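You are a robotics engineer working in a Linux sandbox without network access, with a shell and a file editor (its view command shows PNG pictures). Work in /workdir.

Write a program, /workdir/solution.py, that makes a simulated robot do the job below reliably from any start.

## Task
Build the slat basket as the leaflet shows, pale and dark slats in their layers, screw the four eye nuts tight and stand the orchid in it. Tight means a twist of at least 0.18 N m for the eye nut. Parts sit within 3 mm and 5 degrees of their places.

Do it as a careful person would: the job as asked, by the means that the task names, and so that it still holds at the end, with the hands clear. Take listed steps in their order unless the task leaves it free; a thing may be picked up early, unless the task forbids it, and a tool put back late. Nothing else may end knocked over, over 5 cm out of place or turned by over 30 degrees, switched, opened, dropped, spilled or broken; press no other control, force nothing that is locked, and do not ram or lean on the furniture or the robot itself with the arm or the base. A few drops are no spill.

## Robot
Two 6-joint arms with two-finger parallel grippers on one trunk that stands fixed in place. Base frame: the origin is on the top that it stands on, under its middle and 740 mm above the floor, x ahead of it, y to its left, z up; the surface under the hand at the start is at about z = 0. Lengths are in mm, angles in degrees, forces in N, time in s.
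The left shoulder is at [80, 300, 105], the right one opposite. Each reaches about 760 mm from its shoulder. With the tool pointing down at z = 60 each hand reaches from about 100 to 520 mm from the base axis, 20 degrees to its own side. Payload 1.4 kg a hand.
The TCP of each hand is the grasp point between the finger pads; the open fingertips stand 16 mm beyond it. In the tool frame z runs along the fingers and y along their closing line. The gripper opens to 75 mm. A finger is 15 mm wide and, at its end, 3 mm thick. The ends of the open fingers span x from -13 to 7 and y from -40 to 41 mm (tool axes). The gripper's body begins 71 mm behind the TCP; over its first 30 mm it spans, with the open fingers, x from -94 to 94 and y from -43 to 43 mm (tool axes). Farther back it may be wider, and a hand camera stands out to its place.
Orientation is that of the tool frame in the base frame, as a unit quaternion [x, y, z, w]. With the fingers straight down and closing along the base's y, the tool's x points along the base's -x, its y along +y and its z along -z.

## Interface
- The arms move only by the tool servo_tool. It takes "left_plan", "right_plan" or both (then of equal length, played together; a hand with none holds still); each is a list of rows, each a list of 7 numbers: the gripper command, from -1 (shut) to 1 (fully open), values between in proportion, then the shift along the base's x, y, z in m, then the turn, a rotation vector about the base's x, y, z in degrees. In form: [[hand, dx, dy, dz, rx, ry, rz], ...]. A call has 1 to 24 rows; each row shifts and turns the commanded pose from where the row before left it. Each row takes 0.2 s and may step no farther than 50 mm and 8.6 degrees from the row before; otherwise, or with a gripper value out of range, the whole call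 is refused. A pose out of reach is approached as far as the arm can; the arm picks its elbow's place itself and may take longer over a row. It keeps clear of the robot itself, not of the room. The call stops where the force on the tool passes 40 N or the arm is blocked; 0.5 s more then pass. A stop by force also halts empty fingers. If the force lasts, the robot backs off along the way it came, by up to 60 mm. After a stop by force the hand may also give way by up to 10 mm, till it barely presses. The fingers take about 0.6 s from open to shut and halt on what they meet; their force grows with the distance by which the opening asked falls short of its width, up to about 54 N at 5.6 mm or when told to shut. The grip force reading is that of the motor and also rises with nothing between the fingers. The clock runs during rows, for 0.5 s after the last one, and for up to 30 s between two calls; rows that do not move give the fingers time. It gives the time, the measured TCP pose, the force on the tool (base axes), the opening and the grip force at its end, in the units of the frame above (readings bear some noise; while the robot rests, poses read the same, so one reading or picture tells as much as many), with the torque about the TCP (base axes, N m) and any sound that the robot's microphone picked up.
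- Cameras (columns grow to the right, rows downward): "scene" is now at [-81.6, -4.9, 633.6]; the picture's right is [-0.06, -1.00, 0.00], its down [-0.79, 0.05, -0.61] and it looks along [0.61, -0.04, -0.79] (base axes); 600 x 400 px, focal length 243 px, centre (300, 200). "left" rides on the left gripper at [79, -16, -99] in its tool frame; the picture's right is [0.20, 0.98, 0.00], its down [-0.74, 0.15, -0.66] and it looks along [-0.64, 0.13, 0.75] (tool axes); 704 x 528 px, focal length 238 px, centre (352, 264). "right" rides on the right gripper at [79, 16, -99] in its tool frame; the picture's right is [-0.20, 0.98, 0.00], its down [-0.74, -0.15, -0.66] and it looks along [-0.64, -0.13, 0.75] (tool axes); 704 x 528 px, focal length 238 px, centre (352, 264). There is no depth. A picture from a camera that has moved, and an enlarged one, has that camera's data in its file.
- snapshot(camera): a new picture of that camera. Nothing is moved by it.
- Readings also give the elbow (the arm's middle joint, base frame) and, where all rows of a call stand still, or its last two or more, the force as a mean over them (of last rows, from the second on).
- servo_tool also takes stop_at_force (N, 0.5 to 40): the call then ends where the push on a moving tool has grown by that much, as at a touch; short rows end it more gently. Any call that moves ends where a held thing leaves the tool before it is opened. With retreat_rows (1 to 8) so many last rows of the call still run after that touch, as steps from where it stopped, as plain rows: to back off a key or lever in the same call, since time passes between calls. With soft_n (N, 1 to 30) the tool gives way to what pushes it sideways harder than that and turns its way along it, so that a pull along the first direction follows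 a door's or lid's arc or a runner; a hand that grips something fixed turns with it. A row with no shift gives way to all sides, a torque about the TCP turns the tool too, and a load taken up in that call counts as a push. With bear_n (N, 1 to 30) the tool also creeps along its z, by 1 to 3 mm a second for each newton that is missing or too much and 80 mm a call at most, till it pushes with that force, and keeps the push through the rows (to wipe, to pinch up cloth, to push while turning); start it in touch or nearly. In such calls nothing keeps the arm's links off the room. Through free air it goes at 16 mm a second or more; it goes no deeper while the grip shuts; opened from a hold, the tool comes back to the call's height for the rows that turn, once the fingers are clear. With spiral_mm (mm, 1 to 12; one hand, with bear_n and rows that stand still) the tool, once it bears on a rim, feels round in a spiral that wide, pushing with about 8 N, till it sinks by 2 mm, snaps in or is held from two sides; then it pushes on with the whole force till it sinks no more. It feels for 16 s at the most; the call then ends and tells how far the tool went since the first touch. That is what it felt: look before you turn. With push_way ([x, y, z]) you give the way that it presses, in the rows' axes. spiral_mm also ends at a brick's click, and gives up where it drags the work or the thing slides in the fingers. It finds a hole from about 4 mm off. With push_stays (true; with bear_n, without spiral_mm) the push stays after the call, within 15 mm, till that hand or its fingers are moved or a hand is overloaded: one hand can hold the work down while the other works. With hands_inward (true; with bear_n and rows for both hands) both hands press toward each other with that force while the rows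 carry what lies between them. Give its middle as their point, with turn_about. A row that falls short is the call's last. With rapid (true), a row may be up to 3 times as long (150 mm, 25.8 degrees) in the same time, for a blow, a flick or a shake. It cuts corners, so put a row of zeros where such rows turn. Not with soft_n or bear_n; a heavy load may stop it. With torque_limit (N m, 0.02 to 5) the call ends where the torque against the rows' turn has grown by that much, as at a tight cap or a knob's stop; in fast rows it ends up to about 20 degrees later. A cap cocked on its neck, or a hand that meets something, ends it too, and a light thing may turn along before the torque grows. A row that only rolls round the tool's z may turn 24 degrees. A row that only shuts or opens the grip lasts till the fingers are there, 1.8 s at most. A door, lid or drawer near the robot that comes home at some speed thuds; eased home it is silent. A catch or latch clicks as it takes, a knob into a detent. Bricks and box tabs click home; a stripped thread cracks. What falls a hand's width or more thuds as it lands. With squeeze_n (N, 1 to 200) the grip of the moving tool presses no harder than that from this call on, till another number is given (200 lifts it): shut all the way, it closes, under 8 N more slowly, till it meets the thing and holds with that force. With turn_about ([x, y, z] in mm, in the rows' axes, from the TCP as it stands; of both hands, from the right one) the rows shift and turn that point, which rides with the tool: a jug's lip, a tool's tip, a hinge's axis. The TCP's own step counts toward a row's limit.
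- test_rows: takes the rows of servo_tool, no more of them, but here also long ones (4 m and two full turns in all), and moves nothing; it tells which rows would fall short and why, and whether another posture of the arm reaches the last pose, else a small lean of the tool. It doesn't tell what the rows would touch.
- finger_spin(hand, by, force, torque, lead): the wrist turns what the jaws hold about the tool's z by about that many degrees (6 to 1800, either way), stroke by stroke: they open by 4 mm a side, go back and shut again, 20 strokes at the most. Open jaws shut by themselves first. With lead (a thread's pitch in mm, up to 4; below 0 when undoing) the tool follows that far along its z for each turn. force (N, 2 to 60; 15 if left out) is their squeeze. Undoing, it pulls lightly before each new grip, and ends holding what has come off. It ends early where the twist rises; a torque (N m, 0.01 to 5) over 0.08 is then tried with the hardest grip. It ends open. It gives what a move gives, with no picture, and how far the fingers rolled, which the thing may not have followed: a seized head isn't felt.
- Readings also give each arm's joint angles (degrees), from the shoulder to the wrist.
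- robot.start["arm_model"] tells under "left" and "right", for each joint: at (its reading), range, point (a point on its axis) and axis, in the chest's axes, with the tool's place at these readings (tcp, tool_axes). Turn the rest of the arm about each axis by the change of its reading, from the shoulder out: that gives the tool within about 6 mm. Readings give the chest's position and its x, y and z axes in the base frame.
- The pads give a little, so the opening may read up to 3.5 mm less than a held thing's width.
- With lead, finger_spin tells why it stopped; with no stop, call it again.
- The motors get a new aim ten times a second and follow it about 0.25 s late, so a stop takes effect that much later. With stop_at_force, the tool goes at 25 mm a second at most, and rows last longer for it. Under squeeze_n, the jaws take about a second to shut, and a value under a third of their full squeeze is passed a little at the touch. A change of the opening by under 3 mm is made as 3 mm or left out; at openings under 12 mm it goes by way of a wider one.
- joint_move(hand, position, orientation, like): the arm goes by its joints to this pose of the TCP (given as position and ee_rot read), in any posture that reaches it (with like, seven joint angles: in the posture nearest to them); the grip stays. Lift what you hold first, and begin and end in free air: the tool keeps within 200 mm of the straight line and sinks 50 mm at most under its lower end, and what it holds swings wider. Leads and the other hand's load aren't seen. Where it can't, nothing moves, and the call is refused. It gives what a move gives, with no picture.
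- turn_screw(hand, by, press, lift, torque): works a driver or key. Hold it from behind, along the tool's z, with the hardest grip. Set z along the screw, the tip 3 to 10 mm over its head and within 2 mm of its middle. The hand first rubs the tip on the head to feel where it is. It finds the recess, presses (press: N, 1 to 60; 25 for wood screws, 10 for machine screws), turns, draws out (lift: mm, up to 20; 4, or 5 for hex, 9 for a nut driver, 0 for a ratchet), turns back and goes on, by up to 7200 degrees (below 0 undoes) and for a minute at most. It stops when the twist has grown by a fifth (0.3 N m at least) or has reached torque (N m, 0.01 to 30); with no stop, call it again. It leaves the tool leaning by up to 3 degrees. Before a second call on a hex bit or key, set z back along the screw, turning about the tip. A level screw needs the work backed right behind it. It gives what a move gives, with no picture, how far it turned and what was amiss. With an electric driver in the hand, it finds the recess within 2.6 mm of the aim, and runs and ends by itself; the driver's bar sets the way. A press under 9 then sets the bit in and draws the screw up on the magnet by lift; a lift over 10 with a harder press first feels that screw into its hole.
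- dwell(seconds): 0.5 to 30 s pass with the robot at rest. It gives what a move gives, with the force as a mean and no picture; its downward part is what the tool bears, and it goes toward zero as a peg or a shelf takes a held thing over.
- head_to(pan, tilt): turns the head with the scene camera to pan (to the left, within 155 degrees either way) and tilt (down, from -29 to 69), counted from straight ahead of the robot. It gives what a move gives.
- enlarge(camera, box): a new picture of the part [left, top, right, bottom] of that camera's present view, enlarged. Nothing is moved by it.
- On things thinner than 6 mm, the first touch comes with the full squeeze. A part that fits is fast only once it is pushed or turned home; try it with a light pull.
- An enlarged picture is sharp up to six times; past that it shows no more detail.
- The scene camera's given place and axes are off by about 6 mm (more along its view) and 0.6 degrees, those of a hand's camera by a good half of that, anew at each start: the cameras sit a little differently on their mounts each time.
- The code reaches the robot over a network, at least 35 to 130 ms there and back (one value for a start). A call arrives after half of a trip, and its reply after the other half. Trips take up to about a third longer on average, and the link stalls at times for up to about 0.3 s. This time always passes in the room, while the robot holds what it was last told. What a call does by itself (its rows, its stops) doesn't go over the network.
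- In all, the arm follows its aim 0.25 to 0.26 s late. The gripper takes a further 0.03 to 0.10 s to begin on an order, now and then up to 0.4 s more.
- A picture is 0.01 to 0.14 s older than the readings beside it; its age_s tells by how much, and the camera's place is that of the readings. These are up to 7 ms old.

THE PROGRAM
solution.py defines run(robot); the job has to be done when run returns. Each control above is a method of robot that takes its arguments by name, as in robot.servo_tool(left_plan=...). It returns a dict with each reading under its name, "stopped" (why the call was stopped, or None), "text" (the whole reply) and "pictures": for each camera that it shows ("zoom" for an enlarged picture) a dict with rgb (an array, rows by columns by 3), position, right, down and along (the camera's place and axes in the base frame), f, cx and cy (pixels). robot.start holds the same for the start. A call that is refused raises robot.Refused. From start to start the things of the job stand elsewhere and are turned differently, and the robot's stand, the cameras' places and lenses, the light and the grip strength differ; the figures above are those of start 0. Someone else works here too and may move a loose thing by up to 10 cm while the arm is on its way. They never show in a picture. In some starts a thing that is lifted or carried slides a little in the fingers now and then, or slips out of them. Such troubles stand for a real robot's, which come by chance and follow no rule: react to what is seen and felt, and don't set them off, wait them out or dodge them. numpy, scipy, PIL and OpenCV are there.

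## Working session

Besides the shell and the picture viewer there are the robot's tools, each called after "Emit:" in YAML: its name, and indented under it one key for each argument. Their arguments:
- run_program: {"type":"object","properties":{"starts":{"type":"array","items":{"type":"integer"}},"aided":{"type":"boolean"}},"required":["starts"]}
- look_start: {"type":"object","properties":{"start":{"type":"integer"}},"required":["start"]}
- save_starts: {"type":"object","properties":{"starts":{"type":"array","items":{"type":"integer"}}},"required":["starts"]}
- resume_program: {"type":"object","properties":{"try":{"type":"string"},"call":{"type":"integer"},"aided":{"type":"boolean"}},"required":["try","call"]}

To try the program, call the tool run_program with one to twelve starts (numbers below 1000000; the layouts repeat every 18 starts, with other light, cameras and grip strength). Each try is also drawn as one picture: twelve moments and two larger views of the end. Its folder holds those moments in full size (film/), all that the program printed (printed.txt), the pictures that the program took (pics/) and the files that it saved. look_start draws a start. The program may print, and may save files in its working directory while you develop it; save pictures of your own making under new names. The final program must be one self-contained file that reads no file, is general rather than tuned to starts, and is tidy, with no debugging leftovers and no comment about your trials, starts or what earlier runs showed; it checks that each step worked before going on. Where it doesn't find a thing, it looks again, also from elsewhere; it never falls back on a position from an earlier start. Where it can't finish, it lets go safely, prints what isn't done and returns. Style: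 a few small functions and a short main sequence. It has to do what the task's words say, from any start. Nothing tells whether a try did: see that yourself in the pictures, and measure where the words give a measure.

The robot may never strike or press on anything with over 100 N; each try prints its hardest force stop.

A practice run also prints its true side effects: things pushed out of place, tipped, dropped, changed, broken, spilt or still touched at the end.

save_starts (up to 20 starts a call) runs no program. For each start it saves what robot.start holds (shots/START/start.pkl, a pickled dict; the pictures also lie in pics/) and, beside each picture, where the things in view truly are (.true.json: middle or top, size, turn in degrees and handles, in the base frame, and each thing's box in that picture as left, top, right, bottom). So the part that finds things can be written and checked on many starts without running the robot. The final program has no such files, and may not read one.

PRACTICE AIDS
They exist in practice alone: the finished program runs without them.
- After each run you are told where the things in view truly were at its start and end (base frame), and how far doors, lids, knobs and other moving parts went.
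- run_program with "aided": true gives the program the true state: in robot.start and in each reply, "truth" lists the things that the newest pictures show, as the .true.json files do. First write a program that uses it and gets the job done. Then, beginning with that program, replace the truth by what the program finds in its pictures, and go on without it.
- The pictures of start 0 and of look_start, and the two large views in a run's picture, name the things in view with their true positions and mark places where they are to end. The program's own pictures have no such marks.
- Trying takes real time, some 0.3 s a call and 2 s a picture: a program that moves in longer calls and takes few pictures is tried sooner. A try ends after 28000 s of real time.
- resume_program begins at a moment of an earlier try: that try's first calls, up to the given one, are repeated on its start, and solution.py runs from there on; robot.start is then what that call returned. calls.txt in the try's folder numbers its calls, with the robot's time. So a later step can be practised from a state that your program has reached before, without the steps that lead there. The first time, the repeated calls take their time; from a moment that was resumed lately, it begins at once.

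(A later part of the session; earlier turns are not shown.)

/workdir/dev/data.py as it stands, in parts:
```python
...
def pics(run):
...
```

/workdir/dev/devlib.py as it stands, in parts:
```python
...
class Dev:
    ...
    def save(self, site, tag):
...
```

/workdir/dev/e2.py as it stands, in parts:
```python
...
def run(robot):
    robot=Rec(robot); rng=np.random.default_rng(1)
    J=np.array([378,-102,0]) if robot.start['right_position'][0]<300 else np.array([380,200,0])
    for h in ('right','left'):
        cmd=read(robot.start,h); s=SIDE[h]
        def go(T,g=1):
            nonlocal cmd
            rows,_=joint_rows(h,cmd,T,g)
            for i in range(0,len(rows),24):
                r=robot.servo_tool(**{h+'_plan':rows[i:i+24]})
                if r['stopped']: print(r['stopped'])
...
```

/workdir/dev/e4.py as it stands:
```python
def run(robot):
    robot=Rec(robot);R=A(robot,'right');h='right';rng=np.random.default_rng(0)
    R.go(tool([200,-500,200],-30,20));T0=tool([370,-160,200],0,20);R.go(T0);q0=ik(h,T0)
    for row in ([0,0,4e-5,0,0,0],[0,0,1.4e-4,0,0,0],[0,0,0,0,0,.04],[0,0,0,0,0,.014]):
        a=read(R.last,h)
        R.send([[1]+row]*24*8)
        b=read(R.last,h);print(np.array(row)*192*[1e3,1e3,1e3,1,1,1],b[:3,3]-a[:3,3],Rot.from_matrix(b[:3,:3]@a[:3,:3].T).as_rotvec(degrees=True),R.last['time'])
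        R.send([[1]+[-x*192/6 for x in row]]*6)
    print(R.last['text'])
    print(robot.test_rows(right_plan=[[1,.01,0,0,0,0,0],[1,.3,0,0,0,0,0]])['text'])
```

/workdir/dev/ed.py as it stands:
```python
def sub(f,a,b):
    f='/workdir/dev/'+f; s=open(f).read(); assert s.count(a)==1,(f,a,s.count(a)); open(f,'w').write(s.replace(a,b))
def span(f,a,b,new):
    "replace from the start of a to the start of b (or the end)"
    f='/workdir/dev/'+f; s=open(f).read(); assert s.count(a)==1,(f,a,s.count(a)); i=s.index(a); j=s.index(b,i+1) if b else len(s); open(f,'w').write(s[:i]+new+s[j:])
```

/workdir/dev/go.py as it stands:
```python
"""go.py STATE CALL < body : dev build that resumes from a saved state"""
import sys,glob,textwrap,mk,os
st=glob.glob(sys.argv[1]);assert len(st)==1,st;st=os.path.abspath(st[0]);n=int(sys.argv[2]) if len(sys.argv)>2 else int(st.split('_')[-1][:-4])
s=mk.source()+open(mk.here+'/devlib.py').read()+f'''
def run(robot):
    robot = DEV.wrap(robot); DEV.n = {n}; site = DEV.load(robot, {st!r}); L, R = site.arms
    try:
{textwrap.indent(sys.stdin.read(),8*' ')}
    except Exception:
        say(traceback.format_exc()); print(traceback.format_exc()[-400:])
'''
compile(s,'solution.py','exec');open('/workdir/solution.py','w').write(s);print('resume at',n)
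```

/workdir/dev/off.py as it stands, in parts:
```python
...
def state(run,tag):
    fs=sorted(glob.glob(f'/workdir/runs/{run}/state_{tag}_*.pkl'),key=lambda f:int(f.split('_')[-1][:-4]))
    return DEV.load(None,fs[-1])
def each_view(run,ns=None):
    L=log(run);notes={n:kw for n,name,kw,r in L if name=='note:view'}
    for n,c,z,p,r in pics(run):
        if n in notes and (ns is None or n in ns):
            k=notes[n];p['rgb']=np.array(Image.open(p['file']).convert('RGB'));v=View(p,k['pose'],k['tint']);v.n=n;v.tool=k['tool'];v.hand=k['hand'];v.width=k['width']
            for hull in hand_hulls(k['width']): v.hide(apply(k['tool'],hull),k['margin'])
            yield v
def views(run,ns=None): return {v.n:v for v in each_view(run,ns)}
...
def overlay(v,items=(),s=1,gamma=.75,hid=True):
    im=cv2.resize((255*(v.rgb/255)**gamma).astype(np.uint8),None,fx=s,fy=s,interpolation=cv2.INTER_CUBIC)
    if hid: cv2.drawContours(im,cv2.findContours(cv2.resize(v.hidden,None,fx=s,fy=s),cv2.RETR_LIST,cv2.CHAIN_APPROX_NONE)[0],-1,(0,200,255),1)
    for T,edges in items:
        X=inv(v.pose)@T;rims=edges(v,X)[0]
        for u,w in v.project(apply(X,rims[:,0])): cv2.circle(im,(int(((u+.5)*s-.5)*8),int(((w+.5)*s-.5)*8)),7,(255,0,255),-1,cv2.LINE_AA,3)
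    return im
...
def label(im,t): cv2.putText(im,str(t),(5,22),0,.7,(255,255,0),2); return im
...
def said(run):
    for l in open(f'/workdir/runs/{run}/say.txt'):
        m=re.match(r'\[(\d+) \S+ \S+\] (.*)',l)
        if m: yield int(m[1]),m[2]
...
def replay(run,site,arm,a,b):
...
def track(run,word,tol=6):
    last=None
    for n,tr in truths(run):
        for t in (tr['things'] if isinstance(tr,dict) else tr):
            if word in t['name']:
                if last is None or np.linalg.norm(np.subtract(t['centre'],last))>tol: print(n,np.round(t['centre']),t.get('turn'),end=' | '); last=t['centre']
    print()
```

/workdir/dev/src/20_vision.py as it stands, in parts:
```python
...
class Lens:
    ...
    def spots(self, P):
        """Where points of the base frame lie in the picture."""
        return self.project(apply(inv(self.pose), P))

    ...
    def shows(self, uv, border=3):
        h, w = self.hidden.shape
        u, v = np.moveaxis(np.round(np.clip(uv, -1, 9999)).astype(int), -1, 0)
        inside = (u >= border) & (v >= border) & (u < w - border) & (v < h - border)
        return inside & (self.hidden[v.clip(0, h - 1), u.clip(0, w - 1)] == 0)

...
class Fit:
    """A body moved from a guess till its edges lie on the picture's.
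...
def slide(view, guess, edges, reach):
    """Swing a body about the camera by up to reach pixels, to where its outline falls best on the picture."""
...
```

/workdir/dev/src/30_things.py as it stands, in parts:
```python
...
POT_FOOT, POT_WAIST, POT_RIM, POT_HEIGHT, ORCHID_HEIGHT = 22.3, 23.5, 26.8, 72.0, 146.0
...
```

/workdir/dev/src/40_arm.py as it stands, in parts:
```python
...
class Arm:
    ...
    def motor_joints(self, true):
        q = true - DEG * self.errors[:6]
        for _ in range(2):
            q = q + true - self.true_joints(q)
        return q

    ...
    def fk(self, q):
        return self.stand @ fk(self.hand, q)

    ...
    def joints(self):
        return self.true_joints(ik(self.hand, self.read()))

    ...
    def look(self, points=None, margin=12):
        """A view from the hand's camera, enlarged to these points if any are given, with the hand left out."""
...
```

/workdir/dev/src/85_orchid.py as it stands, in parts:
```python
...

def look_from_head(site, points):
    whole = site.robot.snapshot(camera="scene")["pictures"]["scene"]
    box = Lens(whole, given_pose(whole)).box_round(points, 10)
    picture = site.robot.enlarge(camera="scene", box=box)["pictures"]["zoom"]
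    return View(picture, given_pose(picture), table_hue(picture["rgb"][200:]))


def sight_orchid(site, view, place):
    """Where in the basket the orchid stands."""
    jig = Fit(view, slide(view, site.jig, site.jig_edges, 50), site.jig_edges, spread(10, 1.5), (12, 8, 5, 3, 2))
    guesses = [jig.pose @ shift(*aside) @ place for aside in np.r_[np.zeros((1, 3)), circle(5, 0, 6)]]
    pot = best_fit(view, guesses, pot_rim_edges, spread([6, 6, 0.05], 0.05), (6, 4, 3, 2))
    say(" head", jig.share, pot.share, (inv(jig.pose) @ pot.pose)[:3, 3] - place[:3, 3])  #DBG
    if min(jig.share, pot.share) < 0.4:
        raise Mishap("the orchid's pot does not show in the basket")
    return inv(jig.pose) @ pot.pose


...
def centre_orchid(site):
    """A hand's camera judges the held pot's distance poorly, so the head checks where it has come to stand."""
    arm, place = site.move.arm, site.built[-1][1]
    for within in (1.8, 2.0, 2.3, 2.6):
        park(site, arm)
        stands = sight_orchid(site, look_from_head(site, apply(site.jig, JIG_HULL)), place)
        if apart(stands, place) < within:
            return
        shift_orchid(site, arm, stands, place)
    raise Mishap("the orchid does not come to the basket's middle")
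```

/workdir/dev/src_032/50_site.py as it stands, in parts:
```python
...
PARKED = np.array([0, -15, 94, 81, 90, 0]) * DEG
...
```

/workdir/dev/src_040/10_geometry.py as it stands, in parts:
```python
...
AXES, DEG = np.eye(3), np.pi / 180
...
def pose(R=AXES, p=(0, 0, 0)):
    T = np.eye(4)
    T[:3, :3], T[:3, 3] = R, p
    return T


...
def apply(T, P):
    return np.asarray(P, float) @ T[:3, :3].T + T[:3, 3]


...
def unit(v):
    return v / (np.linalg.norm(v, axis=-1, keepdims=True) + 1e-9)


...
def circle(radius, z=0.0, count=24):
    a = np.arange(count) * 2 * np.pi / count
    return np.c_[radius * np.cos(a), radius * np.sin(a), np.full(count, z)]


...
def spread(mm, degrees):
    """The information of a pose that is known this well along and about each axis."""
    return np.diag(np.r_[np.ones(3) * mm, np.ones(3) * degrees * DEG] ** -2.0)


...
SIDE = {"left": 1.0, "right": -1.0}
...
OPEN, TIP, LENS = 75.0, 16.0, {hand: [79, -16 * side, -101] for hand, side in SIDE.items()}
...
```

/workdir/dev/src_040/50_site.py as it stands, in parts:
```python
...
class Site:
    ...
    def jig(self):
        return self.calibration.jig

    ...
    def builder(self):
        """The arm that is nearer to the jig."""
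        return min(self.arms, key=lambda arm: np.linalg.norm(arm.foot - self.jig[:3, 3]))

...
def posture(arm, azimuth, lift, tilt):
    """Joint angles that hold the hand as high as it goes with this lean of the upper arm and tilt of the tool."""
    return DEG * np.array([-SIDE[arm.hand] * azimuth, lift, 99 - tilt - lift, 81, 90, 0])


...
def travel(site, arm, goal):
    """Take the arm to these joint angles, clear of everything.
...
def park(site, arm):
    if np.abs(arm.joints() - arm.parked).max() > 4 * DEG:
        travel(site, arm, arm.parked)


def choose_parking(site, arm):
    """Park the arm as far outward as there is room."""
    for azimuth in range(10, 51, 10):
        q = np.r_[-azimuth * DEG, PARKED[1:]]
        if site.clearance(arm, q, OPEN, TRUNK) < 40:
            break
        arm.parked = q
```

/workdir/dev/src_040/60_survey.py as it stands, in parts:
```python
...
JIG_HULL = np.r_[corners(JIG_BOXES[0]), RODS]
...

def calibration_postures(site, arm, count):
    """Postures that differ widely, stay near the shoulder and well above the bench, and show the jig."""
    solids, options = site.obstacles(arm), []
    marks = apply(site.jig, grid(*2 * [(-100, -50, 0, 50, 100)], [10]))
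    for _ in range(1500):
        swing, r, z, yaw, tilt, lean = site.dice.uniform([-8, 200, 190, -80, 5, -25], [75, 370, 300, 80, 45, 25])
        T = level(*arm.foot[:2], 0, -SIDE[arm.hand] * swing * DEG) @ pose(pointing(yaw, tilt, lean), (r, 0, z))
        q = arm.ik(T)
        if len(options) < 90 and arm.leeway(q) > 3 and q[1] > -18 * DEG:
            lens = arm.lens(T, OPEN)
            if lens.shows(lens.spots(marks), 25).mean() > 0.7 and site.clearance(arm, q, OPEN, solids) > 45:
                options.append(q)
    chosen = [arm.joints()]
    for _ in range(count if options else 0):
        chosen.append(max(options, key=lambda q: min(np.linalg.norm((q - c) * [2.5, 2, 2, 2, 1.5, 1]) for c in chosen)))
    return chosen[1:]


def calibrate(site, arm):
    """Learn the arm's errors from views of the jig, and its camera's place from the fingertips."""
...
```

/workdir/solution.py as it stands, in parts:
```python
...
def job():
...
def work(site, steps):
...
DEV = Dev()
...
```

```bash
cd /workdir; for s in 2005 2009 1008 2010 2015; do echo $s; grep -E ' head| again| orchid \[| stands' runs/043_start$s/say.txt | cut -c1-140; done; sed -n 295,411p dev/src/70_handling.py
```

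```text
2005
[1142 2460s 2527r]  orchid [0.   0.15 0.  ] [-0.7 -0.6 -0.6]
[1145 2465s 2530r]  stands 0.86
[1149 2475s 2534r]  head 0.44 0.51 [ 1.79 -2.92  0.  ]
[1154 2492s 2540r]  again [-0.06  0.63 -1.  ]
[1159 2501s 2547r]  orchid [-0.61  0.24  0.31] [ 0.2 -1.1  0.4]
[1165 2515s 2554r]  head 0.45 0.5 [-0.43 -0.37 -0.  ]
2009
[1172 2451s 2492r]  orchid [ 0.18 -0.7   1.  ] [ 0.4 -0.5  0.6]
[1175 2456s 2495r]  stands 0.76
[1179 2465s 2499r]  head 0.52 0.78 [-1.86  0.86  0.  ]
[1183 2479s 2504r]  again [-0.96  0.21  0.23]
[1188 2488s 2510r]  orchid [ 0.63 -0.71  0.18] [-0.2  0.3  0.8]
[1194 2500s 2516r]  head 0.53 0.76 [0.86 0.29 0.  ]
1008
[1131 2382s 2507r]  orchid [ 1.32 -1.82  0.16] [0.9 0.8 0.6]
[1134 2386s 2510r]  stands 0.79
[1138 2395s 2514r]  head 0.62 0.72 [4.17 0.28 0.  ]
[1143 2411s 2520r]  again [-0.3   0.16 -0.69]
[1149 2422s 2526r]  orchid [-0.1  -0.51 -0.33] [ 0.4 -0.1  0.2]
[1155 2435s 2532r]  head 0.62 0.68 [-0.42  1.53  0.  ]
2010
[1152 2550s 2674r]  orchid [-0.37 -0.02 -0.78] [ 0.3  0.7 -0.1]
[1155 2555s 2676r]  stands 0.75
[1159 2563s 2680r]  head 0.61 0.75 [-0.23  0.29  0.  ]
2015
[1272 2766s 2817r]  orchid [-0.52 -0.96  0.45] [-0.2  0.3 -1. ]
[1275 2771s 2820r]  stands 0.82
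[1279 2780s 2824r]  head 0.63 0.69 [-3.07 -0.14  0.  ]
[1283 2795s 2830r]  again [ 0.12 -0.51  1.22]
[1287 2802s 2834r]  orchid [-0.81 -0.6  -0.96] [-0.2 -0.1  0.1]
[1293 2815s 2839r]  head 0.63 0.72 [-1.12  0.54  0.  ]
# ---------------------------------------------------------------- picking up and putting down

def refresh(site, view, centre):
    """Bring the list of loose things up to date from a close view. Gives the known things that it showed well."""
    found, shown = merged(site.sightings(view, KINDS, centre, 170)), []
    say("  seen", [(DEV.name(t.kind), t.pose[:2, 3].round().tolist(), round(float(t.score), 2)) for t in found])  #DBG
    for old in site.things:
        for new in [t for t in found if t.kind.name == old.kind.name and t.clashes(old)][:1]:
            found.remove(new)
            if new.score > min(old.score, WELL_SEEN) or old.is_gone(view):
                old.kind, old.pose, old.score = new.kind, new.pose, max(new.score, old.score)
                shown.append(old)
    site.list_things(found + [thing for thing in site.things if thing in shown or not thing.is_gone(view)])
    return shown


def confirm(site, move):
    """Look at the thing from just above. Gives the move for what was seen, if it still holds.

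    A thing that has shown poorly from several sides is taken to be where it was seen best."""
    arm, thing, site.move = move.arm, move.source.thing, move
    park(site, site.other(arm))
    if arm.opening < OPEN:
        arm.set_jaws(OPEN)
    travel(site, arm, arm.ik(move.take.top))
    view = arm.look()
    shown = thing in refresh(site, view, thing.pose[:2, 3])
    if thing in site.things and thing.kind is move.source.kind and (shown or thing.failures >= 1):
        thing.pose = thing.kind.closely(view, thing.pose) if shown else thing.pose
        say(" confirm", shown, thing.score, thing.pose[:3, 3] - move.source.pose[:3, 3], thing.pose[2, 3])  #DBG
        move, here = Move(site, arm, move.grip, spot_of(thing), move.target), arm.where()
        if move.cost < np.inf and apart(move.take.top, here) < 25 and turned(move.take.top, here) < 25 * DEG:
            return move
    thing.failures += 0.5
    site.shun(arm, site.move.take)
    return None


def measure_held(arm):
    """Find how the held thing sits in the hand."""
    kind, seat = arm.held
    T = arm.where()
    fit = kind.in_hand(arm.look(apply(T @ seat, corners(kind.box)), 25), T @ seat)
    say(" held", round(fit.share, 2), fit.count, twist(inv(T @ seat) @ fit.pose) / [1, 1, 1, DEG, DEG, DEG])  #DBG
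    if fit.share > 0.5:
        arm.held = kind, inv(T) @ fit.pose


def seat_in_hand(tool, T, off):
    """A thing's pose in a hand that has shut this far off the pose T; along their closing line the jaws centre it."""
    return shift(*-off @ T[:3, :3] * [1, 0, 1]) @ inv(tool)


def pick_up(site, move):
    """Take the thing and lift it. Tells whether it is in the hand."""
    arm, grip, thing, top, T = move.arm, move.grip, move.source.thing, move.take.top, move.take.end
    arm.set_jaws(grip.opening)
    arm.arrive(between(top, T, 0.55), 1.5, tries=3)
    off = arm.settle(T, 4.0)
    width = arm.set_jaws(0.0) if np.linalg.norm(off) < 4 else 0.0
    say(" pick", arm.hand, off, width)  #DBG
    if abs(width - grip.width) > 2.2:
        thing.failures, thing.score = thing.failures + 1, POORLY_SEEN
        thing.on_its_side = thing.kind.tone in SLATS and abs(width - SLAT_ON_ITS_SIDE) < 1.5
        site.shun(arm, move.take)
        arm.set_jaws(grip.opening)
        arm.straight(top, 6.0)
        return False
    site.things.remove(thing)
    site.move, arm.held, arm.held_width = move, (thing.kind, seat_in_hand(grip.tool, T, off)), width
    arm.follow([arm.ik(shift(z=8) @ T), arm.ik(top)], [3, 7])
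    if thing.kind in AS_BUILT and not thing.on_its_side:
        measure_held(arm)
    return True


def carry(site, move):
    """Take the held thing to the top of its way in, and see whether it has slid in the fingers."""
    travel(site, move.arm, move.arm.ik(move.give.top))
    measure_held(move.arm)


def let_go(arm, opening, away):
    arm.held = None
    arm.set_jaws(opening)
    arm.straight(away, 7.0)


def put_down(site, move, spot, way):
    """Set the held thing down on a spot of the bench."""
    arm = move.arm
    T = way.end @ inv(move.grip.tool) @ inv(arm.held[1])
    travel(site, arm, arm.ik(way.top))
    arm.arrive(between(way.top, T, 0.6), 1.5, tries=2)
    if np.linalg.norm(arm.settle(T, 3.0)) > BLOCKED and spot is not move.source:
        raise Mishap(f"something lies where the {spot.kind.name} was to be put")
    site.things.append(Thing(spot.kind, spot.pose, WELL_SEEN))
    let_go(arm, move.grip.opening, way.top)


def shift_aside(site, move):
    """Carry out a move to a spot of the bench, if the thing is where it was and can be gripped."""
    move = confirm(site, move)
    if move and pick_up(site, move):
        put_down(site, move, move.target, move.give)


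def fetch(site, kind, targets):
    """Get a thing of this kind into a hand, in a grip that suits one of the targets; gives that move."""
    for _ in range(14):
        move = plan(site, kind, targets)
        say("move", DEV.name(move.source.kind), move.arm.hand, move.cost, move.source.pose[:2, 3], move.target.pose[:3, 3], twist(move.grip.tool)[[0, 2]], np.arccos(-move.take.end[2, 2]) / DEG, move.grip.width, move.target in targets)  #DBG
        if move.target not in targets:
            shift_aside(site, move)
        elif (move := confirm(site, move)) and pick_up(site, move):
            return move
    raise Mishap(f"no {kind.name} could be fetched")
```

```bash
cd /workdir; cat > /tmp/h.py <<'E'
import sys; sys.path.insert(0,'/workdir/dev'); from off import *
out=[]
for r in sorted(glob.glob('/workdir/runs/043_start*')):
    run=os.path.basename(r)
    ns=[n for n,l in said(run) if l.startswith(' stands')]
    v=views(run,ns[-1:])[ns[-1]]
    site=state(run,'19')
    place=site.built[-1][1]
    im=overlay(v,[(site.jig@place,pot_rim_edges)])
    out.append(label(cv2.resize(im,(469,352)),run[-4:]))
while len(out)%3: out.append(np.zeros_like(out[0]))
Image.fromarray(np.vstack([np.hstack(out[i:i+3]) for i in range(0,len(out),3)])).save('/tmp/h.png')
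E
time python3 /tmp/h.py
```

```text
real	0m4.608s
user	0m4.560s
sys	0m0.194s
```

View /tmp/h.png

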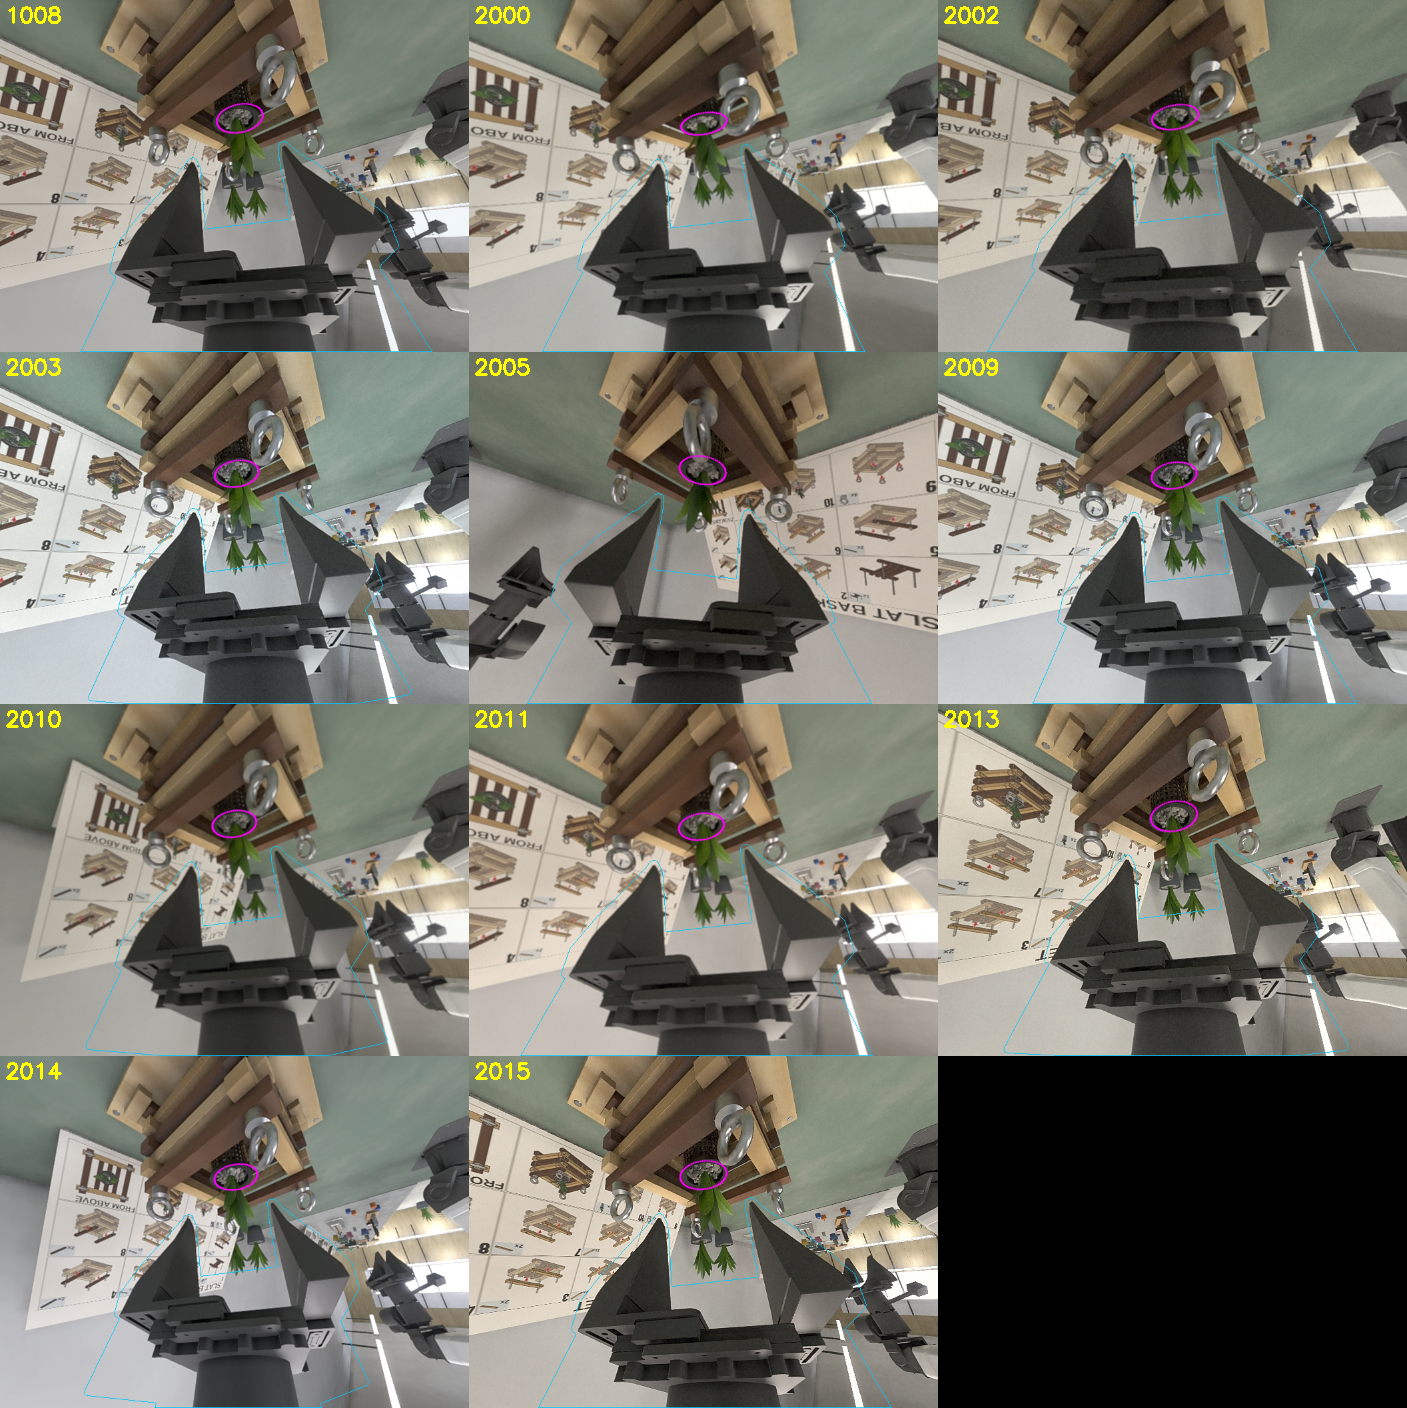

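```bash
cd /workdir; for r in 043_start2000 043_start2010 040_start1008; do echo == $r; [ -f runs/$r/say.txt ] && grep -n -B3 -A9 "out of reach'\|out of reach\"\|stop .*out of reach" runs/$r/say.txt | grep -v '^\S*\s*[~^]*$' | grep -E "stop |line .* in |move|sight" | cut -c1-330; done
```

```text
== 043_start2000
448:[706 1478s 1706r] stop right ['right hand out of reach, approached as far as the arm can: row 5 (row 5: joint 4 at its end (1 is at the shoulder); short by 11.0 mm and 2.0 degrees)']
450-  File "solution.py", line 2270, in attempt
453-  File "solution.py", line 2261, in recover
456-  File "solution.py", line 1492, in survey
810-[1475 3210s 3234r] move fallen right 1.56 [ 308.21 -386.67] [ 298.91 -473.49    0.  ] [ 2.09 72.64] 37.0 50.5 False
811:[1478 3231s 3241r] stop right ["right hand out of reach, approached as far as the arm can: row 17 (row 17: the arm would meet the robot's body; short by 4.0 mm and 1.0 degrees)"]
813-  File "solution.py", line 2271, in attempt
816-  File "solution.py", line 2146, in stand_orchid
817-    move = fetch(site, ORCHID, spots)
818-  File "solution.py", line 1902, in fetch
819-    shift_aside(site, move)
906:[1595 3483s 3407r] stop right ['right hand out of reach, approached as far as the arm can: row 7 (row 7: joint 4 at its end (1 is at the shoulder); short by 11.0 mm and 2.0 degrees)']
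908-  File "solution.py", line 2270, in attempt
911-  File "solution.py", line 2261, in recover
914-  File "solution.py", line 1492, in survey
== 043_start2010
256-[414 792s 1030r] move pale slat left 3.3 [191.47 297.47] [200.31 -21.69   7.  ] [16.  12.5] 0.01 17.2 False
257:[417 806s 1036r] stop left ["left hand out of reach, approached as far as the arm can: row 5 (row 5: the arm would meet the robot's body; short by 7.0 mm and 1.0 degrees)"]
259-  File "solution.py", line 2271, in attempt
262-  File "solution.py", line 1980, in lay_slat
263-    move = fetch(site, kind, [spot])
264-  File "solution.py", line 1902, in fetch
265-    shift_aside(site, move)
== 040_start1008
```

```bash
cd /workdir; grep -n "LOW\|HIGH\|def leeway\|def own_gap" dev/src/*.py | cut -c1-170; sed -n '/^def leeway/,/^$/p;/^def own_gap/,/^$/p' dev/src/10_geometry.py; cat dev/mk.py
```

```text
dev/src/10_geometry.py:113:LOW = np.array([-148.0, -88.0, 2.0, -88.0, 2.0, -118.0]) * DEG
dev/src/10_geometry.py:114:HIGH = np.array([173.0, 118.0, 175.0, 88.0, 178.0, 118.0]) * DEG
dev/src/10_geometry.py:153:def leeway(q):
dev/src/10_geometry.py:155:    return min((q - LOW).min(), (HIGH - q).min(), q[2] - FORE_BEND - 0.25) / DEG
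dev/src/10_geometry.py:158:def own_gap(hand, q):
dev/src/40_arm.py:75:    def leeway(self, q):
dev/src/40_arm.py:78:    def own_gap(self, q):
dev/src/40_arm.py:120:        return fk(self.hand, np.clip(q + ahead, LOW + 0.7 * DEG, HIGH - 0.7 * DEG) - ahead)
def leeway(q):
    """Degrees left to the nearest joint limit or to a nearly straight elbow."""
    return min((q - LOW).min(), (HIGH - q).min(), q[2] - FORE_BEND - 0.25) / DEG

def own_gap(hand, q):
    """How much nearer the robot would let the hand's camera, flank and finger roots come to its upper arm."""
    places, _, T = chain(hand, q)
    points = apply(T, [LENS[hand], [20, 80 * SIDE[hand], -180], [8, 64, -60], [8, -64, -60]])
    return (np.linalg.norm(np.linspace(places[1], places[2], 12)[:, None] - points, axis=-1) - [80, 80, 60, 60]).min()

"""mk.py [main.py | --final | --lib]: build solution.py"""
import sys,glob,re,os
here=os.path.dirname(os.path.abspath(__file__))
def source(with_main=True):
    return ''.join(open(f).read() for f in sorted(glob.glob(here+'/src/*.py')) if with_main or 'main' not in f)
def lib(): return source(False)+open(here+'/devlib.py').read()
if __name__=='__main__':
    a=sys.argv[1] if len(sys.argv)>1 else ''
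    if a=='--final': s=''.join(l for l in source().splitlines(True) if not l.rstrip().endswith('#DBG'))
    else: s=source()+open(here+'/devlib.py').read()+(open(a).read() if a else '')
    compile(s,'solution.py','exec');open('/workdir/solution.py','w').write(s);print(len(s.splitlines()),'lines')
```

```bash
cd /workdir; sed -n 440,470p runs/043_start2000/say.txt | grep -v '^\s*[~^]*$' | cut -c1-200; cat > /tmp/h.py <<'E'
import sys; sys.path.insert(0,'/workdir/dev'); from off import *
run='043_start2000'
site=state(run,'18'); arm=site.arms[1]; print(arm.errors[:6])
for n,name,kw,r in log(run):
    if (700<=n<=707 or 1591<=n<=1596) and 'right_position' in r: print(n,name,list(kw)[:1],len(kw.get('right_plan',[])),r['right_joint angles'],r['right_position'])
for n,k,q in replay(run,site,arm,1595,1595): print(n,k,(arm.motor_joints(q)/DEG).round(1))
E
python3 /tmp/h.py
```

```text
    return arm.follow(route[0], route_steps(route[1]))
  File "solution.py", line 974, in follow
    raise Mishap(f"the {self.hand} arm was stopped: {stop}")
<run_path>.Mishap: the right arm was stopped: stopped in row 4 (right hand): the held thing left the tool; the commanded pose is now the measured one
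[667 1373s 1580r] saved trouble 667
[669 1375s 1583r]   seen [('dark slat', [558.0, -493.0], 0.95)]
[706 1478s 1706r] stop right ['right hand out of reach, approached as far as the arm can: row 5 (row 5: joint 4 at its end (1 is at the shoulder); short by 11.0 mm and 2.0 degrees)']
[706 1478s 1706r] TROUBLE the right arm was stopped: its way is out of reach Traceback (most recent call last):
  File "solution.py", line 2270, in attempt
    recover(site, tried)
  File "solution.py", line 2261, in recover
    survey(site, site.dice.uniform(-10, 10))
  File "solution.py", line 1492, in survey
    take_stock(site, (view for arm in site.arms for view in sweep(site, arm, stagger)))
  File "solution.py", line 1475, in take_stock
    for view in views:
  File "solution.py", line 1492, in <genexpr>
    take_stock(site, (view for arm in site.arms for view in sweep(site, arm, stagger)))
  File "solution.py", line 1466, in sweep
    travel(site, arm, q)
  File "solution.py", line 1352, in travel
    return arm.follow(route[0], route_steps(route[1]))
[ 0.61 -0.02  0.28 -7.65 -0.5   1.66]
700 servo_tool ['right_plan'] 11 [8.2, -14.8, 0.0, 101.0, 87.5, 90.8, -1.7] [234.5, -278.5, 192.9]
702 servo_tool ['right_plan'] 7 [7.9, 7.9, 0.0, 61.3, 88.2, 91.0, -1.6] [373.0, -260.6, 270.8]
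704 servo_tool ['right_plan'] 7 [-17.4, 7.8, 0.0, 61.5, 87.7, 91.2, -1.9] [361.1, -399.6, 271.0]
706 servo_tool ['right_plan'] 8 [-37.9, -10.7, 0.0, 93.7, 87.4, 91.2, -1.7] [217.7, -428.8, 209.8]
707 servo_tool ['right_plan'] 5 [-50.2, -14.9, 0.0, 93.9, 87.4, 90.8, -1.6] [182.1, -451.8, 222.0]
1591 servo_tool ['right_plan'] 8 [-106.8, -15.2, 0.0, 99.3, 88.0, 89.9, -0.2] [8.9, -470.0, 200.4]
1593 servo_tool ['right_plan'] 7 [-106.7, 7.2, 0.0, 60.2, 87.1, 90.7, -0.7] [-34.4, -605.5, 280.4]
1595 servo_tool ['right_plan'] 22 [-64.5, 0.2, 0.0, 71.8, 87.8, 90.5, 0.7] [178.1, -550.5, 261.3]
1596 servo_tool ['right_plan'] 6 [-51.5, -15.7, 0.0, 94.9, 86.0, 90.2, -2.3] [181.0, -455.6, 220.6]
1595 0 [-100.8    5.5   61.7   86.9   90.8    0.2]
1595 1 [-94.5   4.6  63.5  87.   90.8   0.2]
1595 2 [-88.2   3.6  65.4  87.1  90.8   0.2]
1595 3 [-81.8   2.5  67.3  87.2  90.8   0.1]
1595 4 [-75.3   1.5  69.2  87.2  90.7   0.1]
1595 5 [-68.9   0.5  71.2  87.2  90.7   0. ]
1595 6 [-62.5  -0.6  73.2  87.2  90.7  -0.1]
1595 7 [-56.1  -1.6  75.1  87.3  90.6  -0.2]
1595 8 [-49.8  -2.7  77.1  87.3  90.6  -0.3]
1595 9 [-43.4  -3.8  79.2  87.3  90.5  -0.5]
1595 10 [-37.1  -4.9  81.2  87.3  90.5  -0.6]
1595 11 [-30.7  -6.   83.2  87.2  90.4  -0.8]
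1595 12 [-24.4  -7.1  85.3  87.2  90.4  -0.9]
1595 13 [-18.1  -8.2  87.4  87.2  90.4  -1.1]
1595 14 [-11.8  -9.4  89.4  87.3  90.3  -1.3]
1595 15 [ -5.5 -10.5  91.5  87.3  90.3  -1.5]
1595 16 [  0.8 -11.7  93.6  87.3  90.2  -1.7]
1595 17 [  7.1 -12.9  95.7  87.3  90.2  -1.9]
1595 18 [ 12.6 -13.9  97.6  87.3  90.2  -2.1]
1595 19 [ 15.2 -14.4  98.5  87.3  90.2  -2.2]
1595 20 [ 16.6 -14.7  98.9  87.3  90.2  -2.3]
1595 21 [ 16.6 -14.7  98.9  87.3  90.2  -2.3]
```

```bash
cd /workdir/dev; cp -r src src_043; cat > /tmp/e.py <<'E'
from ed import *
sub('src/50_site.py','''    return DEG * np.array([-SIDE[arm.hand] * azimuth, lift, 99 - tilt - lift, 81, 90, 0])''',
'''    wrist = min(81, 85 + arm.errors[3])
    return DEG * np.array([-SIDE[arm.hand] * azimuth, lift, 180 - lift - wrist - tilt, wrist, 90, 0])''')
sub('src/50_site.py','''        q = np.r_[-azimuth * DEG, PARKED[1:]]
''','''        q = posture(arm, SIDE[arm.hand] * azimuth, -15, 20)
''')
sub('src/60_survey.py','''def calibration_postures(site, arm, count):
    """Postures that differ widely, stay near the shoulder and well above the bench, and show the jig."""
''','''def vantages(site, arm):
    """Some postures that stay near the shoulder and well above the bench, and show the jig."""
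''')
sub('src/60_survey.py','''                options.append(q)
    chosen = [arm.joints()]
''','''                options.append(q)
    return options


def calibration_postures(site, arm, count):
    """Vantages that differ widely."""
    options, chosen = vantages(site, arm), [arm.joints()]
''')
span('src/85_orchid.py','def look_from_head','def sight_orchid','''def look_into_basket(site, arm, place):
    """A view of the basket from as steeply above the pot as the hand's camera gets."""
    rim = apply(site.jig @ place, circle(POT_RIM + 10, POT_HEIGHT, 8))

    def steepness(q):
        lens = arm.lens(arm.fk(q), OPEN)
        return lens.shows(lens.spots(rim)).all() * unit(lens.pose[:3, 3] - rim.mean(0))[2]

    travel(site, arm, max(vantages(site, arm), key=steepness))
    return arm.look(apply(site.jig, JIG_HULL))


''')
sub('src/85_orchid.py','''    """A hand's camera judges the held pot's distance poorly, so the head checks where it has come to stand."""''',
'''    """The held pot's distance is hard to judge, so see from above where it has come to stand."""''')
sub('src/85_orchid.py','''        park(site, arm)
        stands = sight_orchid(site, look_from_head(site, apply(site.jig, JIG_HULL)), place)
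''','''        stands = sight_orchid(site, look_into_basket(site, arm, place), place)
''')
E
PYTHONPATH=. python3 /tmp/e.py; cat ed.py; sed -n 36,80p src/85_orchid.py
cat > /tmp/h.py <<'E'
import sys; sys.path.insert(0,'/workdir/dev'); from off import *
for r in sorted(glob.glob('/workdir/runs/043_start*')):
    run=os.path.basename(r); site=state(run,'19'); place=site.built[-1][1]
    rim = apply(site.jig @ place, circle(POT_RIM + 10, POT_HEIGHT, 8))
    o=[]
    for arm in site.arms:
        def steepness(q):
            lens = arm.lens(arm.fk(q), OPEN)
            return lens.shows(lens.spots(rim)).all() * unit(lens.pose[:3, 3] - rim.mean(0))[2]
        t=time.time(); V=vantages(site,arm)
        if V:
            q=max(V,key=steepness); c=(arm.fk(q)@arm.camera)[:3,3]
            o.append(f'{arm.hand} n={len(V)} el={np.arcsin(steepness(q))/DEG:.0f} d={np.linalg.norm(c-rim.mean(0)):.0f} {time.time()-t:.1f}s')
    print(run,site.jig[:2,3].round(),site.builder.hand,o)
E
python3 /tmp/h.py
```

```text
def sub(f,a,b):
    f='/workdir/dev/'+f; s=open(f).read(); assert s.count(a)==1,(f,a,s.count(a)); open(f,'w').write(s.replace(a,b))
def span(f,a,b,new):
    "replace from the start of a to the start of b (or the end)"
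    f='/workdir/dev/'+f; s=open(f).read(); assert s.count(a)==1,(f,a,s.count(a)); i=s.index(a); j=s.index(b,i+1) if b else len(s); open(f,'w').write(s[:i]+new+s[j:])


def look_into_basket(site, arm, place):
    """A view of the basket from as steeply above the pot as the hand's camera gets."""
    rim = apply(site.jig @ place, circle(POT_RIM + 10, POT_HEIGHT, 8))

    def steepness(q):
        lens = arm.lens(arm.fk(q), OPEN)
        return lens.shows(lens.spots(rim)).all() * unit(lens.pose[:3, 3] - rim.mean(0))[2]

    travel(site, arm, max(vantages(site, arm), key=steepness))
    return arm.look(apply(site.jig, JIG_HULL))


def sight_orchid(site, view, place):
    """Where in the basket the orchid stands."""
    jig = Fit(view, slide(view, site.jig, site.jig_edges, 50), site.jig_edges, spread(10, 1.5), (12, 8, 5, 3, 2))
    guesses = [jig.pose @ shift(*aside) @ place for aside in np.r_[np.zeros((1, 3)), circle(5, 0, 6)]]
    pot = best_fit(view, guesses, pot_rim_edges, spread([6, 6, 0.05], 0.05), (6, 4, 3, 2))
    say(" head", jig.share, pot.share, (inv(jig.pose) @ pot.pose)[:3, 3] - place[:3, 3])  #DBG
    if min(jig.share, pot.share) < 0.4:
        raise Mishap("the orchid's pot does not show in the basket")
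    return inv(jig.pose) @ pot.pose


def shift_orchid(site, arm, stands, place):
    """Take the standing orchid once more, and move it by just as much as it is off its place."""
    tool = site.move.grip.tool
    travel(site, arm, arm.ik(drawn_back(site.jig @ stands @ tool)))
    basket = sight_basket(site, arm)
    T = basket @ stands @ tool
    off = arm.settle(T, 4.0)
    say(" again", off)  #DBG
    if np.linalg.norm(off) > 4 or abs(arm.set_jaws(0.0) - site.move.grip.width) > 2.2:
        raise Mishap("the orchid could not be gripped in the basket")
    set_orchid_down(arm, basket @ place, seat_in_hand(tool, T, off))


def centre_orchid(site):
    """The held pot's distance is hard to judge, so see from above where it has come to stand."""
    arm, place = site.move.arm, site.built[-1][1]
    for within in (1.8, 2.0, 2.3, 2.6):
        stands = sight_orchid(site, look_into_basket(site, arm, place), place)
        if apart(stands, place) < within:
            return
043_start1008 [ 370. -104.] right ['left n=90 el=47 d=343 0.3s', 'right n=90 el=53 d=263 0.5s']
043_start2000 [ 388. -149.] right ['left n=90 el=43 d=363 0.3s', 'right n=72 el=58 d=280 0.5s']
043_start2002 [ 373. -201.] right ['left n=90 el=39 d=394 0.3s', 'right n=84 el=62 d=268 0.6s']
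043_start2003 [ 376. -105.] right ['left n=90 el=47 d=345 0.4s', 'right n=90 el=52 d=273 0.5s']
043_start2005 [385. 192.] left ['left n=69 el=56 d=277 0.6s', 'right n=90 el=32 d=419 0.3s']
043_start2009 [ 383. -101.] right ['left n=90 el=46 d=354 0.4s', 'right n=90 el=51 d=261 0.5s']
043_start2010 [ 379. -103.] right ['left n=90 el=47 d=348 0.3s', 'right n=90 el=51 d=278 0.5s']
043_start2011 [ 374. -200.] right ['left n=90 el=40 d=403 0.3s', 'right n=81 el=63 d=266 0.6s']
043_start2013 [ 320. -153.] right ['left n=90 el=41 d=352 0.4s', 'right n=44 el=51 d=268 0.5s']
043_start2014 [ 379. -102.] right ['left n=90 el=38 d=355 0.4s', 'right n=90 el=50 d=271 0.5s']
043_start2015 [ 374. -107.] right ['left n=90 el=40 d=376 0.3s', 'right n=90 el=54 d=261 0.6s']
```

```bash
cd /workdir; tail -12 runs/043_start2000/solution.py; tail -12 runs/042_start113/solution.py; ls runs/039_start113/state_18*; ls /tmp/*.py | head -30
```

```text
DEV = Dev()
def say(*a):
    s = ' '.join(str(round(float(x), 2)) if isinstance(x, (float, np.floating)) else str(x) for x in a)
    if hasattr(DEV, 'out'): print(f'[{DEV.n} {DEV.t:.0f}s {_time.time() - DEV.t0:.0f}r]', s, file=DEV.out, flush=True)
    else: print(s)


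def run(robot):
    robot = DEV.wrap(robot)
    a = 1000 * float(robot.start["left_position"][0] + robot.start["pictures"]["scene"]["position"][0])
    DEV.wrong = (3.5 * np.cos(a), 3.5 * np.sin(a), 0)
    work(Site(robot), job())
    s = ' '.join(str(round(float(x), 2)) if isinstance(x, (float, np.floating)) else str(x) for x in a)
    if hasattr(DEV, 'out'): print(f'[{DEV.n} {DEV.t:.0f}s {_time.time() - DEV.t0:.0f}r]', s, file=DEV.out, flush=True)
    else: print(s)

def run(robot):
    robot = DEV.wrap(robot); DEV.n = 1206; site = DEV.load(robot, '/workdir/runs/039_start113/state_18_1206.pkl'); L, R = site.arms
    try:
        DEV.wrong = (3, 3, 0)
        work(site, job()[-2:])

    except Exception:
        say(traceback.format_exc()); print(traceback.format_exc()[-400:])
runs/039_start113/state_18_1206.pkl
/tmp/a.py
/tmp/b.py
/tmp/b1.py
/tmp/b2.py
/tmp/b3.py
/tmp/b4.py
/tmp/b5.py
/tmp/b6.py
/tmp/b7.py
/tmp/b8.py
/tmp/bench.py
/tmp/c1.py
/tmp/c2.py
/tmp/cmp.py
/tmp/e.py
/tmp/e2.py
/tmp/f.py
/tmp/h.py
/tmp/held.py
/tmp/held2.py
/tmp/held3.py
/tmp/lint.py
/tmp/lying.py
/tmp/m.py
/tmp/main.py
/tmp/mkheld.py
/tmp/nh.py
/tmp/o1.py
/tmp/o10.py
/tmp/o2.py
```

```bash
cd /workdir/dev; tail -7 ../runs/043_start2000/solution.py > /tmp/main_wrong.py; python3 go.py '../runs/039_start113/state_18_*' <<'E'
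DEV.wrong = (3, 3, 0)
work(site, job()[-2:])
E
```

```text
resume at 1206
```

Emit:
resume_program:
  try: "039_start113"
  call: 1206
  aided: true

```text
start 113: the program ran to its end; ended at 2734 s after 47 calls; force stops 0; side effects: none; picture: runs/044_start113/film.png
truly, at the start (base frame, mm): pale slat middle [171.0, -27.0, 7.0], turned -164.0 degrees; pale slat middle [225.0, 110.0, 7.0], turned 6.0 degrees; pale slat middle [300.0, 164.0, 7.0], turned 1.0 degrees; pale slat middle [323.0, 205.0, 7.0], turned -1.0 degrees; dark slat middle [198.0, -226.0, 7.0], turned 0.0 degrees; dark slat middle [207.0, -304.0, 7.0], turned 13.0 degrees; dark slat middle [328.0, -363.0, 7.0], turned -4.0 degrees; dark slat middle [278.0, -539.0, 7.0], turned -154.0 degrees; pale slat middle [155.0, 230.0, 7.0], turned 102.0 degrees; pale slat middle [420.0, 355.0, 7.0], turned 56.0 degrees; pale slat middle [435.0, 85.0, 7.0], turned 85.0 degrees; pale slat middle [499.0, 170.0, 7.0], turned 96.0 degrees; dark slat middle [234.0, -428.0, 7.0], turned 16.0 degrees; dark slat middle [477.0, -405.0, 7.0], turned 2.0 degrees; basket orchid middle [473.0, -479.0, 72.0], turned -14.0 degrees; eye nut middle [360.0, -416.0, 7.0], turned -9.0 degrees
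truly, at the end (base frame, mm): pale slat middle [316.0, -105.0, 44.0], turned -91.0 degrees; pale slat middle [377.0, -168.0, 30.0], turned -1.0 degrees; pale slat middle [440.0, -107.0, 44.0], turned 88.0 degrees; pale slat middle [377.0, -168.0, 86.0], turned 179.0 degrees; dark slat middle [316.0, -105.0, 72.0], turned 89.0 degrees; dark slat middle [376.0, -168.0, 114.0], turned -1.0 degrees; dark slat middle [380.0, -44.0, 58.0], turned -1.0 degrees; dark slat middle [439.0, -107.0, 72.0], turned -91.0 degrees; pale slat middle [440.0, -107.0, 100.0], turned 89.0 degrees; pale slat middle [316.0, -104.0, 100.0], turned -91.0 degrees; pale slat middle [380.0, -43.0, 30.0], turned -1.0 degrees; pale slat middle [380.0, -43.0, 86.0], turned 179.0 degrees; dark slat middle [376.0, -168.0, 58.0], turned -1.0 degrees; dark slat middle [378.0, -44.0, 114.0], turned -1.0 degrees; basket orchid middle [378.0, -102.0, 108.0], turned 90.0 degrees; eye nut middle [317.0, -42.0, 140.0], turned -149.0 degrees
```

```bash
cd /workdir; cat runs/044_start113/printed.txt; grep -E ' head| again| orchid \[| stands' runs/044_start113/say.txt | cut -c1-140; cat > /tmp/h.py <<'E'
import sys; sys.path.insert(0,'/workdir/dev'); from off import *
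run='044_start113'; track(run,'orchid',0.3)
site=state(run,'19'); place=site.built[-1][1]
ns=[n for n,l in said(run) if l.startswith(' head')]; out=[]
print([ (n,c) for n,c,z,p,r in pics(run)][-6:], ns)
for v in each_view(run,ns):
    st=sight_orchid(site,v,place)
    jig = Fit(v, slide(v, site.jig, site.jig_edges, 50), site.jig_edges, spread(10, 1.5), (12, 8, 5, 3, 2))
    out.append(overlay(v,[(jig.pose@st,pot_rim_edges),(jig.pose,site.jig_edges)]))
Image.fromarray(np.hstack(out)).save('/tmp/h.png')
E
python3 /tmp/h.py
```

```text
[1228 2660s 28r]  orchid [ 1.13 -1.18 -0.2 ] [0.5 0.9 0.2]
[1231 2664s 31r]  stands 0.8
[1235 2680s 38r]  head 0.46 0.62 [4.05 5.31 0.  ]
[1241 2702s 46r]  again [-0.2   0.08 -1.71]
[1245 2709s 51r]  orchid [ 0.34 -0.5   0.32] [-0.4  0.5  0.2]
[1251 2729s 64r]  head 0.52 0.61 [0.45 0.61 0.  ]
0 [ 473. -479.   72.] None | 1215 [ 447. -461.  113.] None | 1217 [ 369. -184.  246.] None | 1218 [ 377. -105.  250.] None | 1221 [ 378. -100.  216.] None | 1222 [378. -99. 219.] None | 1223 [ 377. -100.  130.] None | 1225 [379. -98. 116.] None | 1226 [382. -97. 115.] None | 1227 [382. -98. 116.] None | 1228 [383. -97. 108.] None | 1229 [382. -98. 108.] None | 1242 [383. -98. 108.] None | 1243 [ 375. -104.  109.] None | 1244 [ 377. -103.  114.] None | 1245 [ 378. -103.  108.] None | 1246 [ 378. -102.  108.] None | 
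[(1220, 'right'), (1224, 'right'), (1231, 'right'), (1235, 'right'), (1239, 'right'), (1251, 'right')] [1235, 1251]
 head 0.46 0.62 [4.05 5.31 0.  ]
 head 0.52 0.61 [0.45 0.61 0.  ]
```

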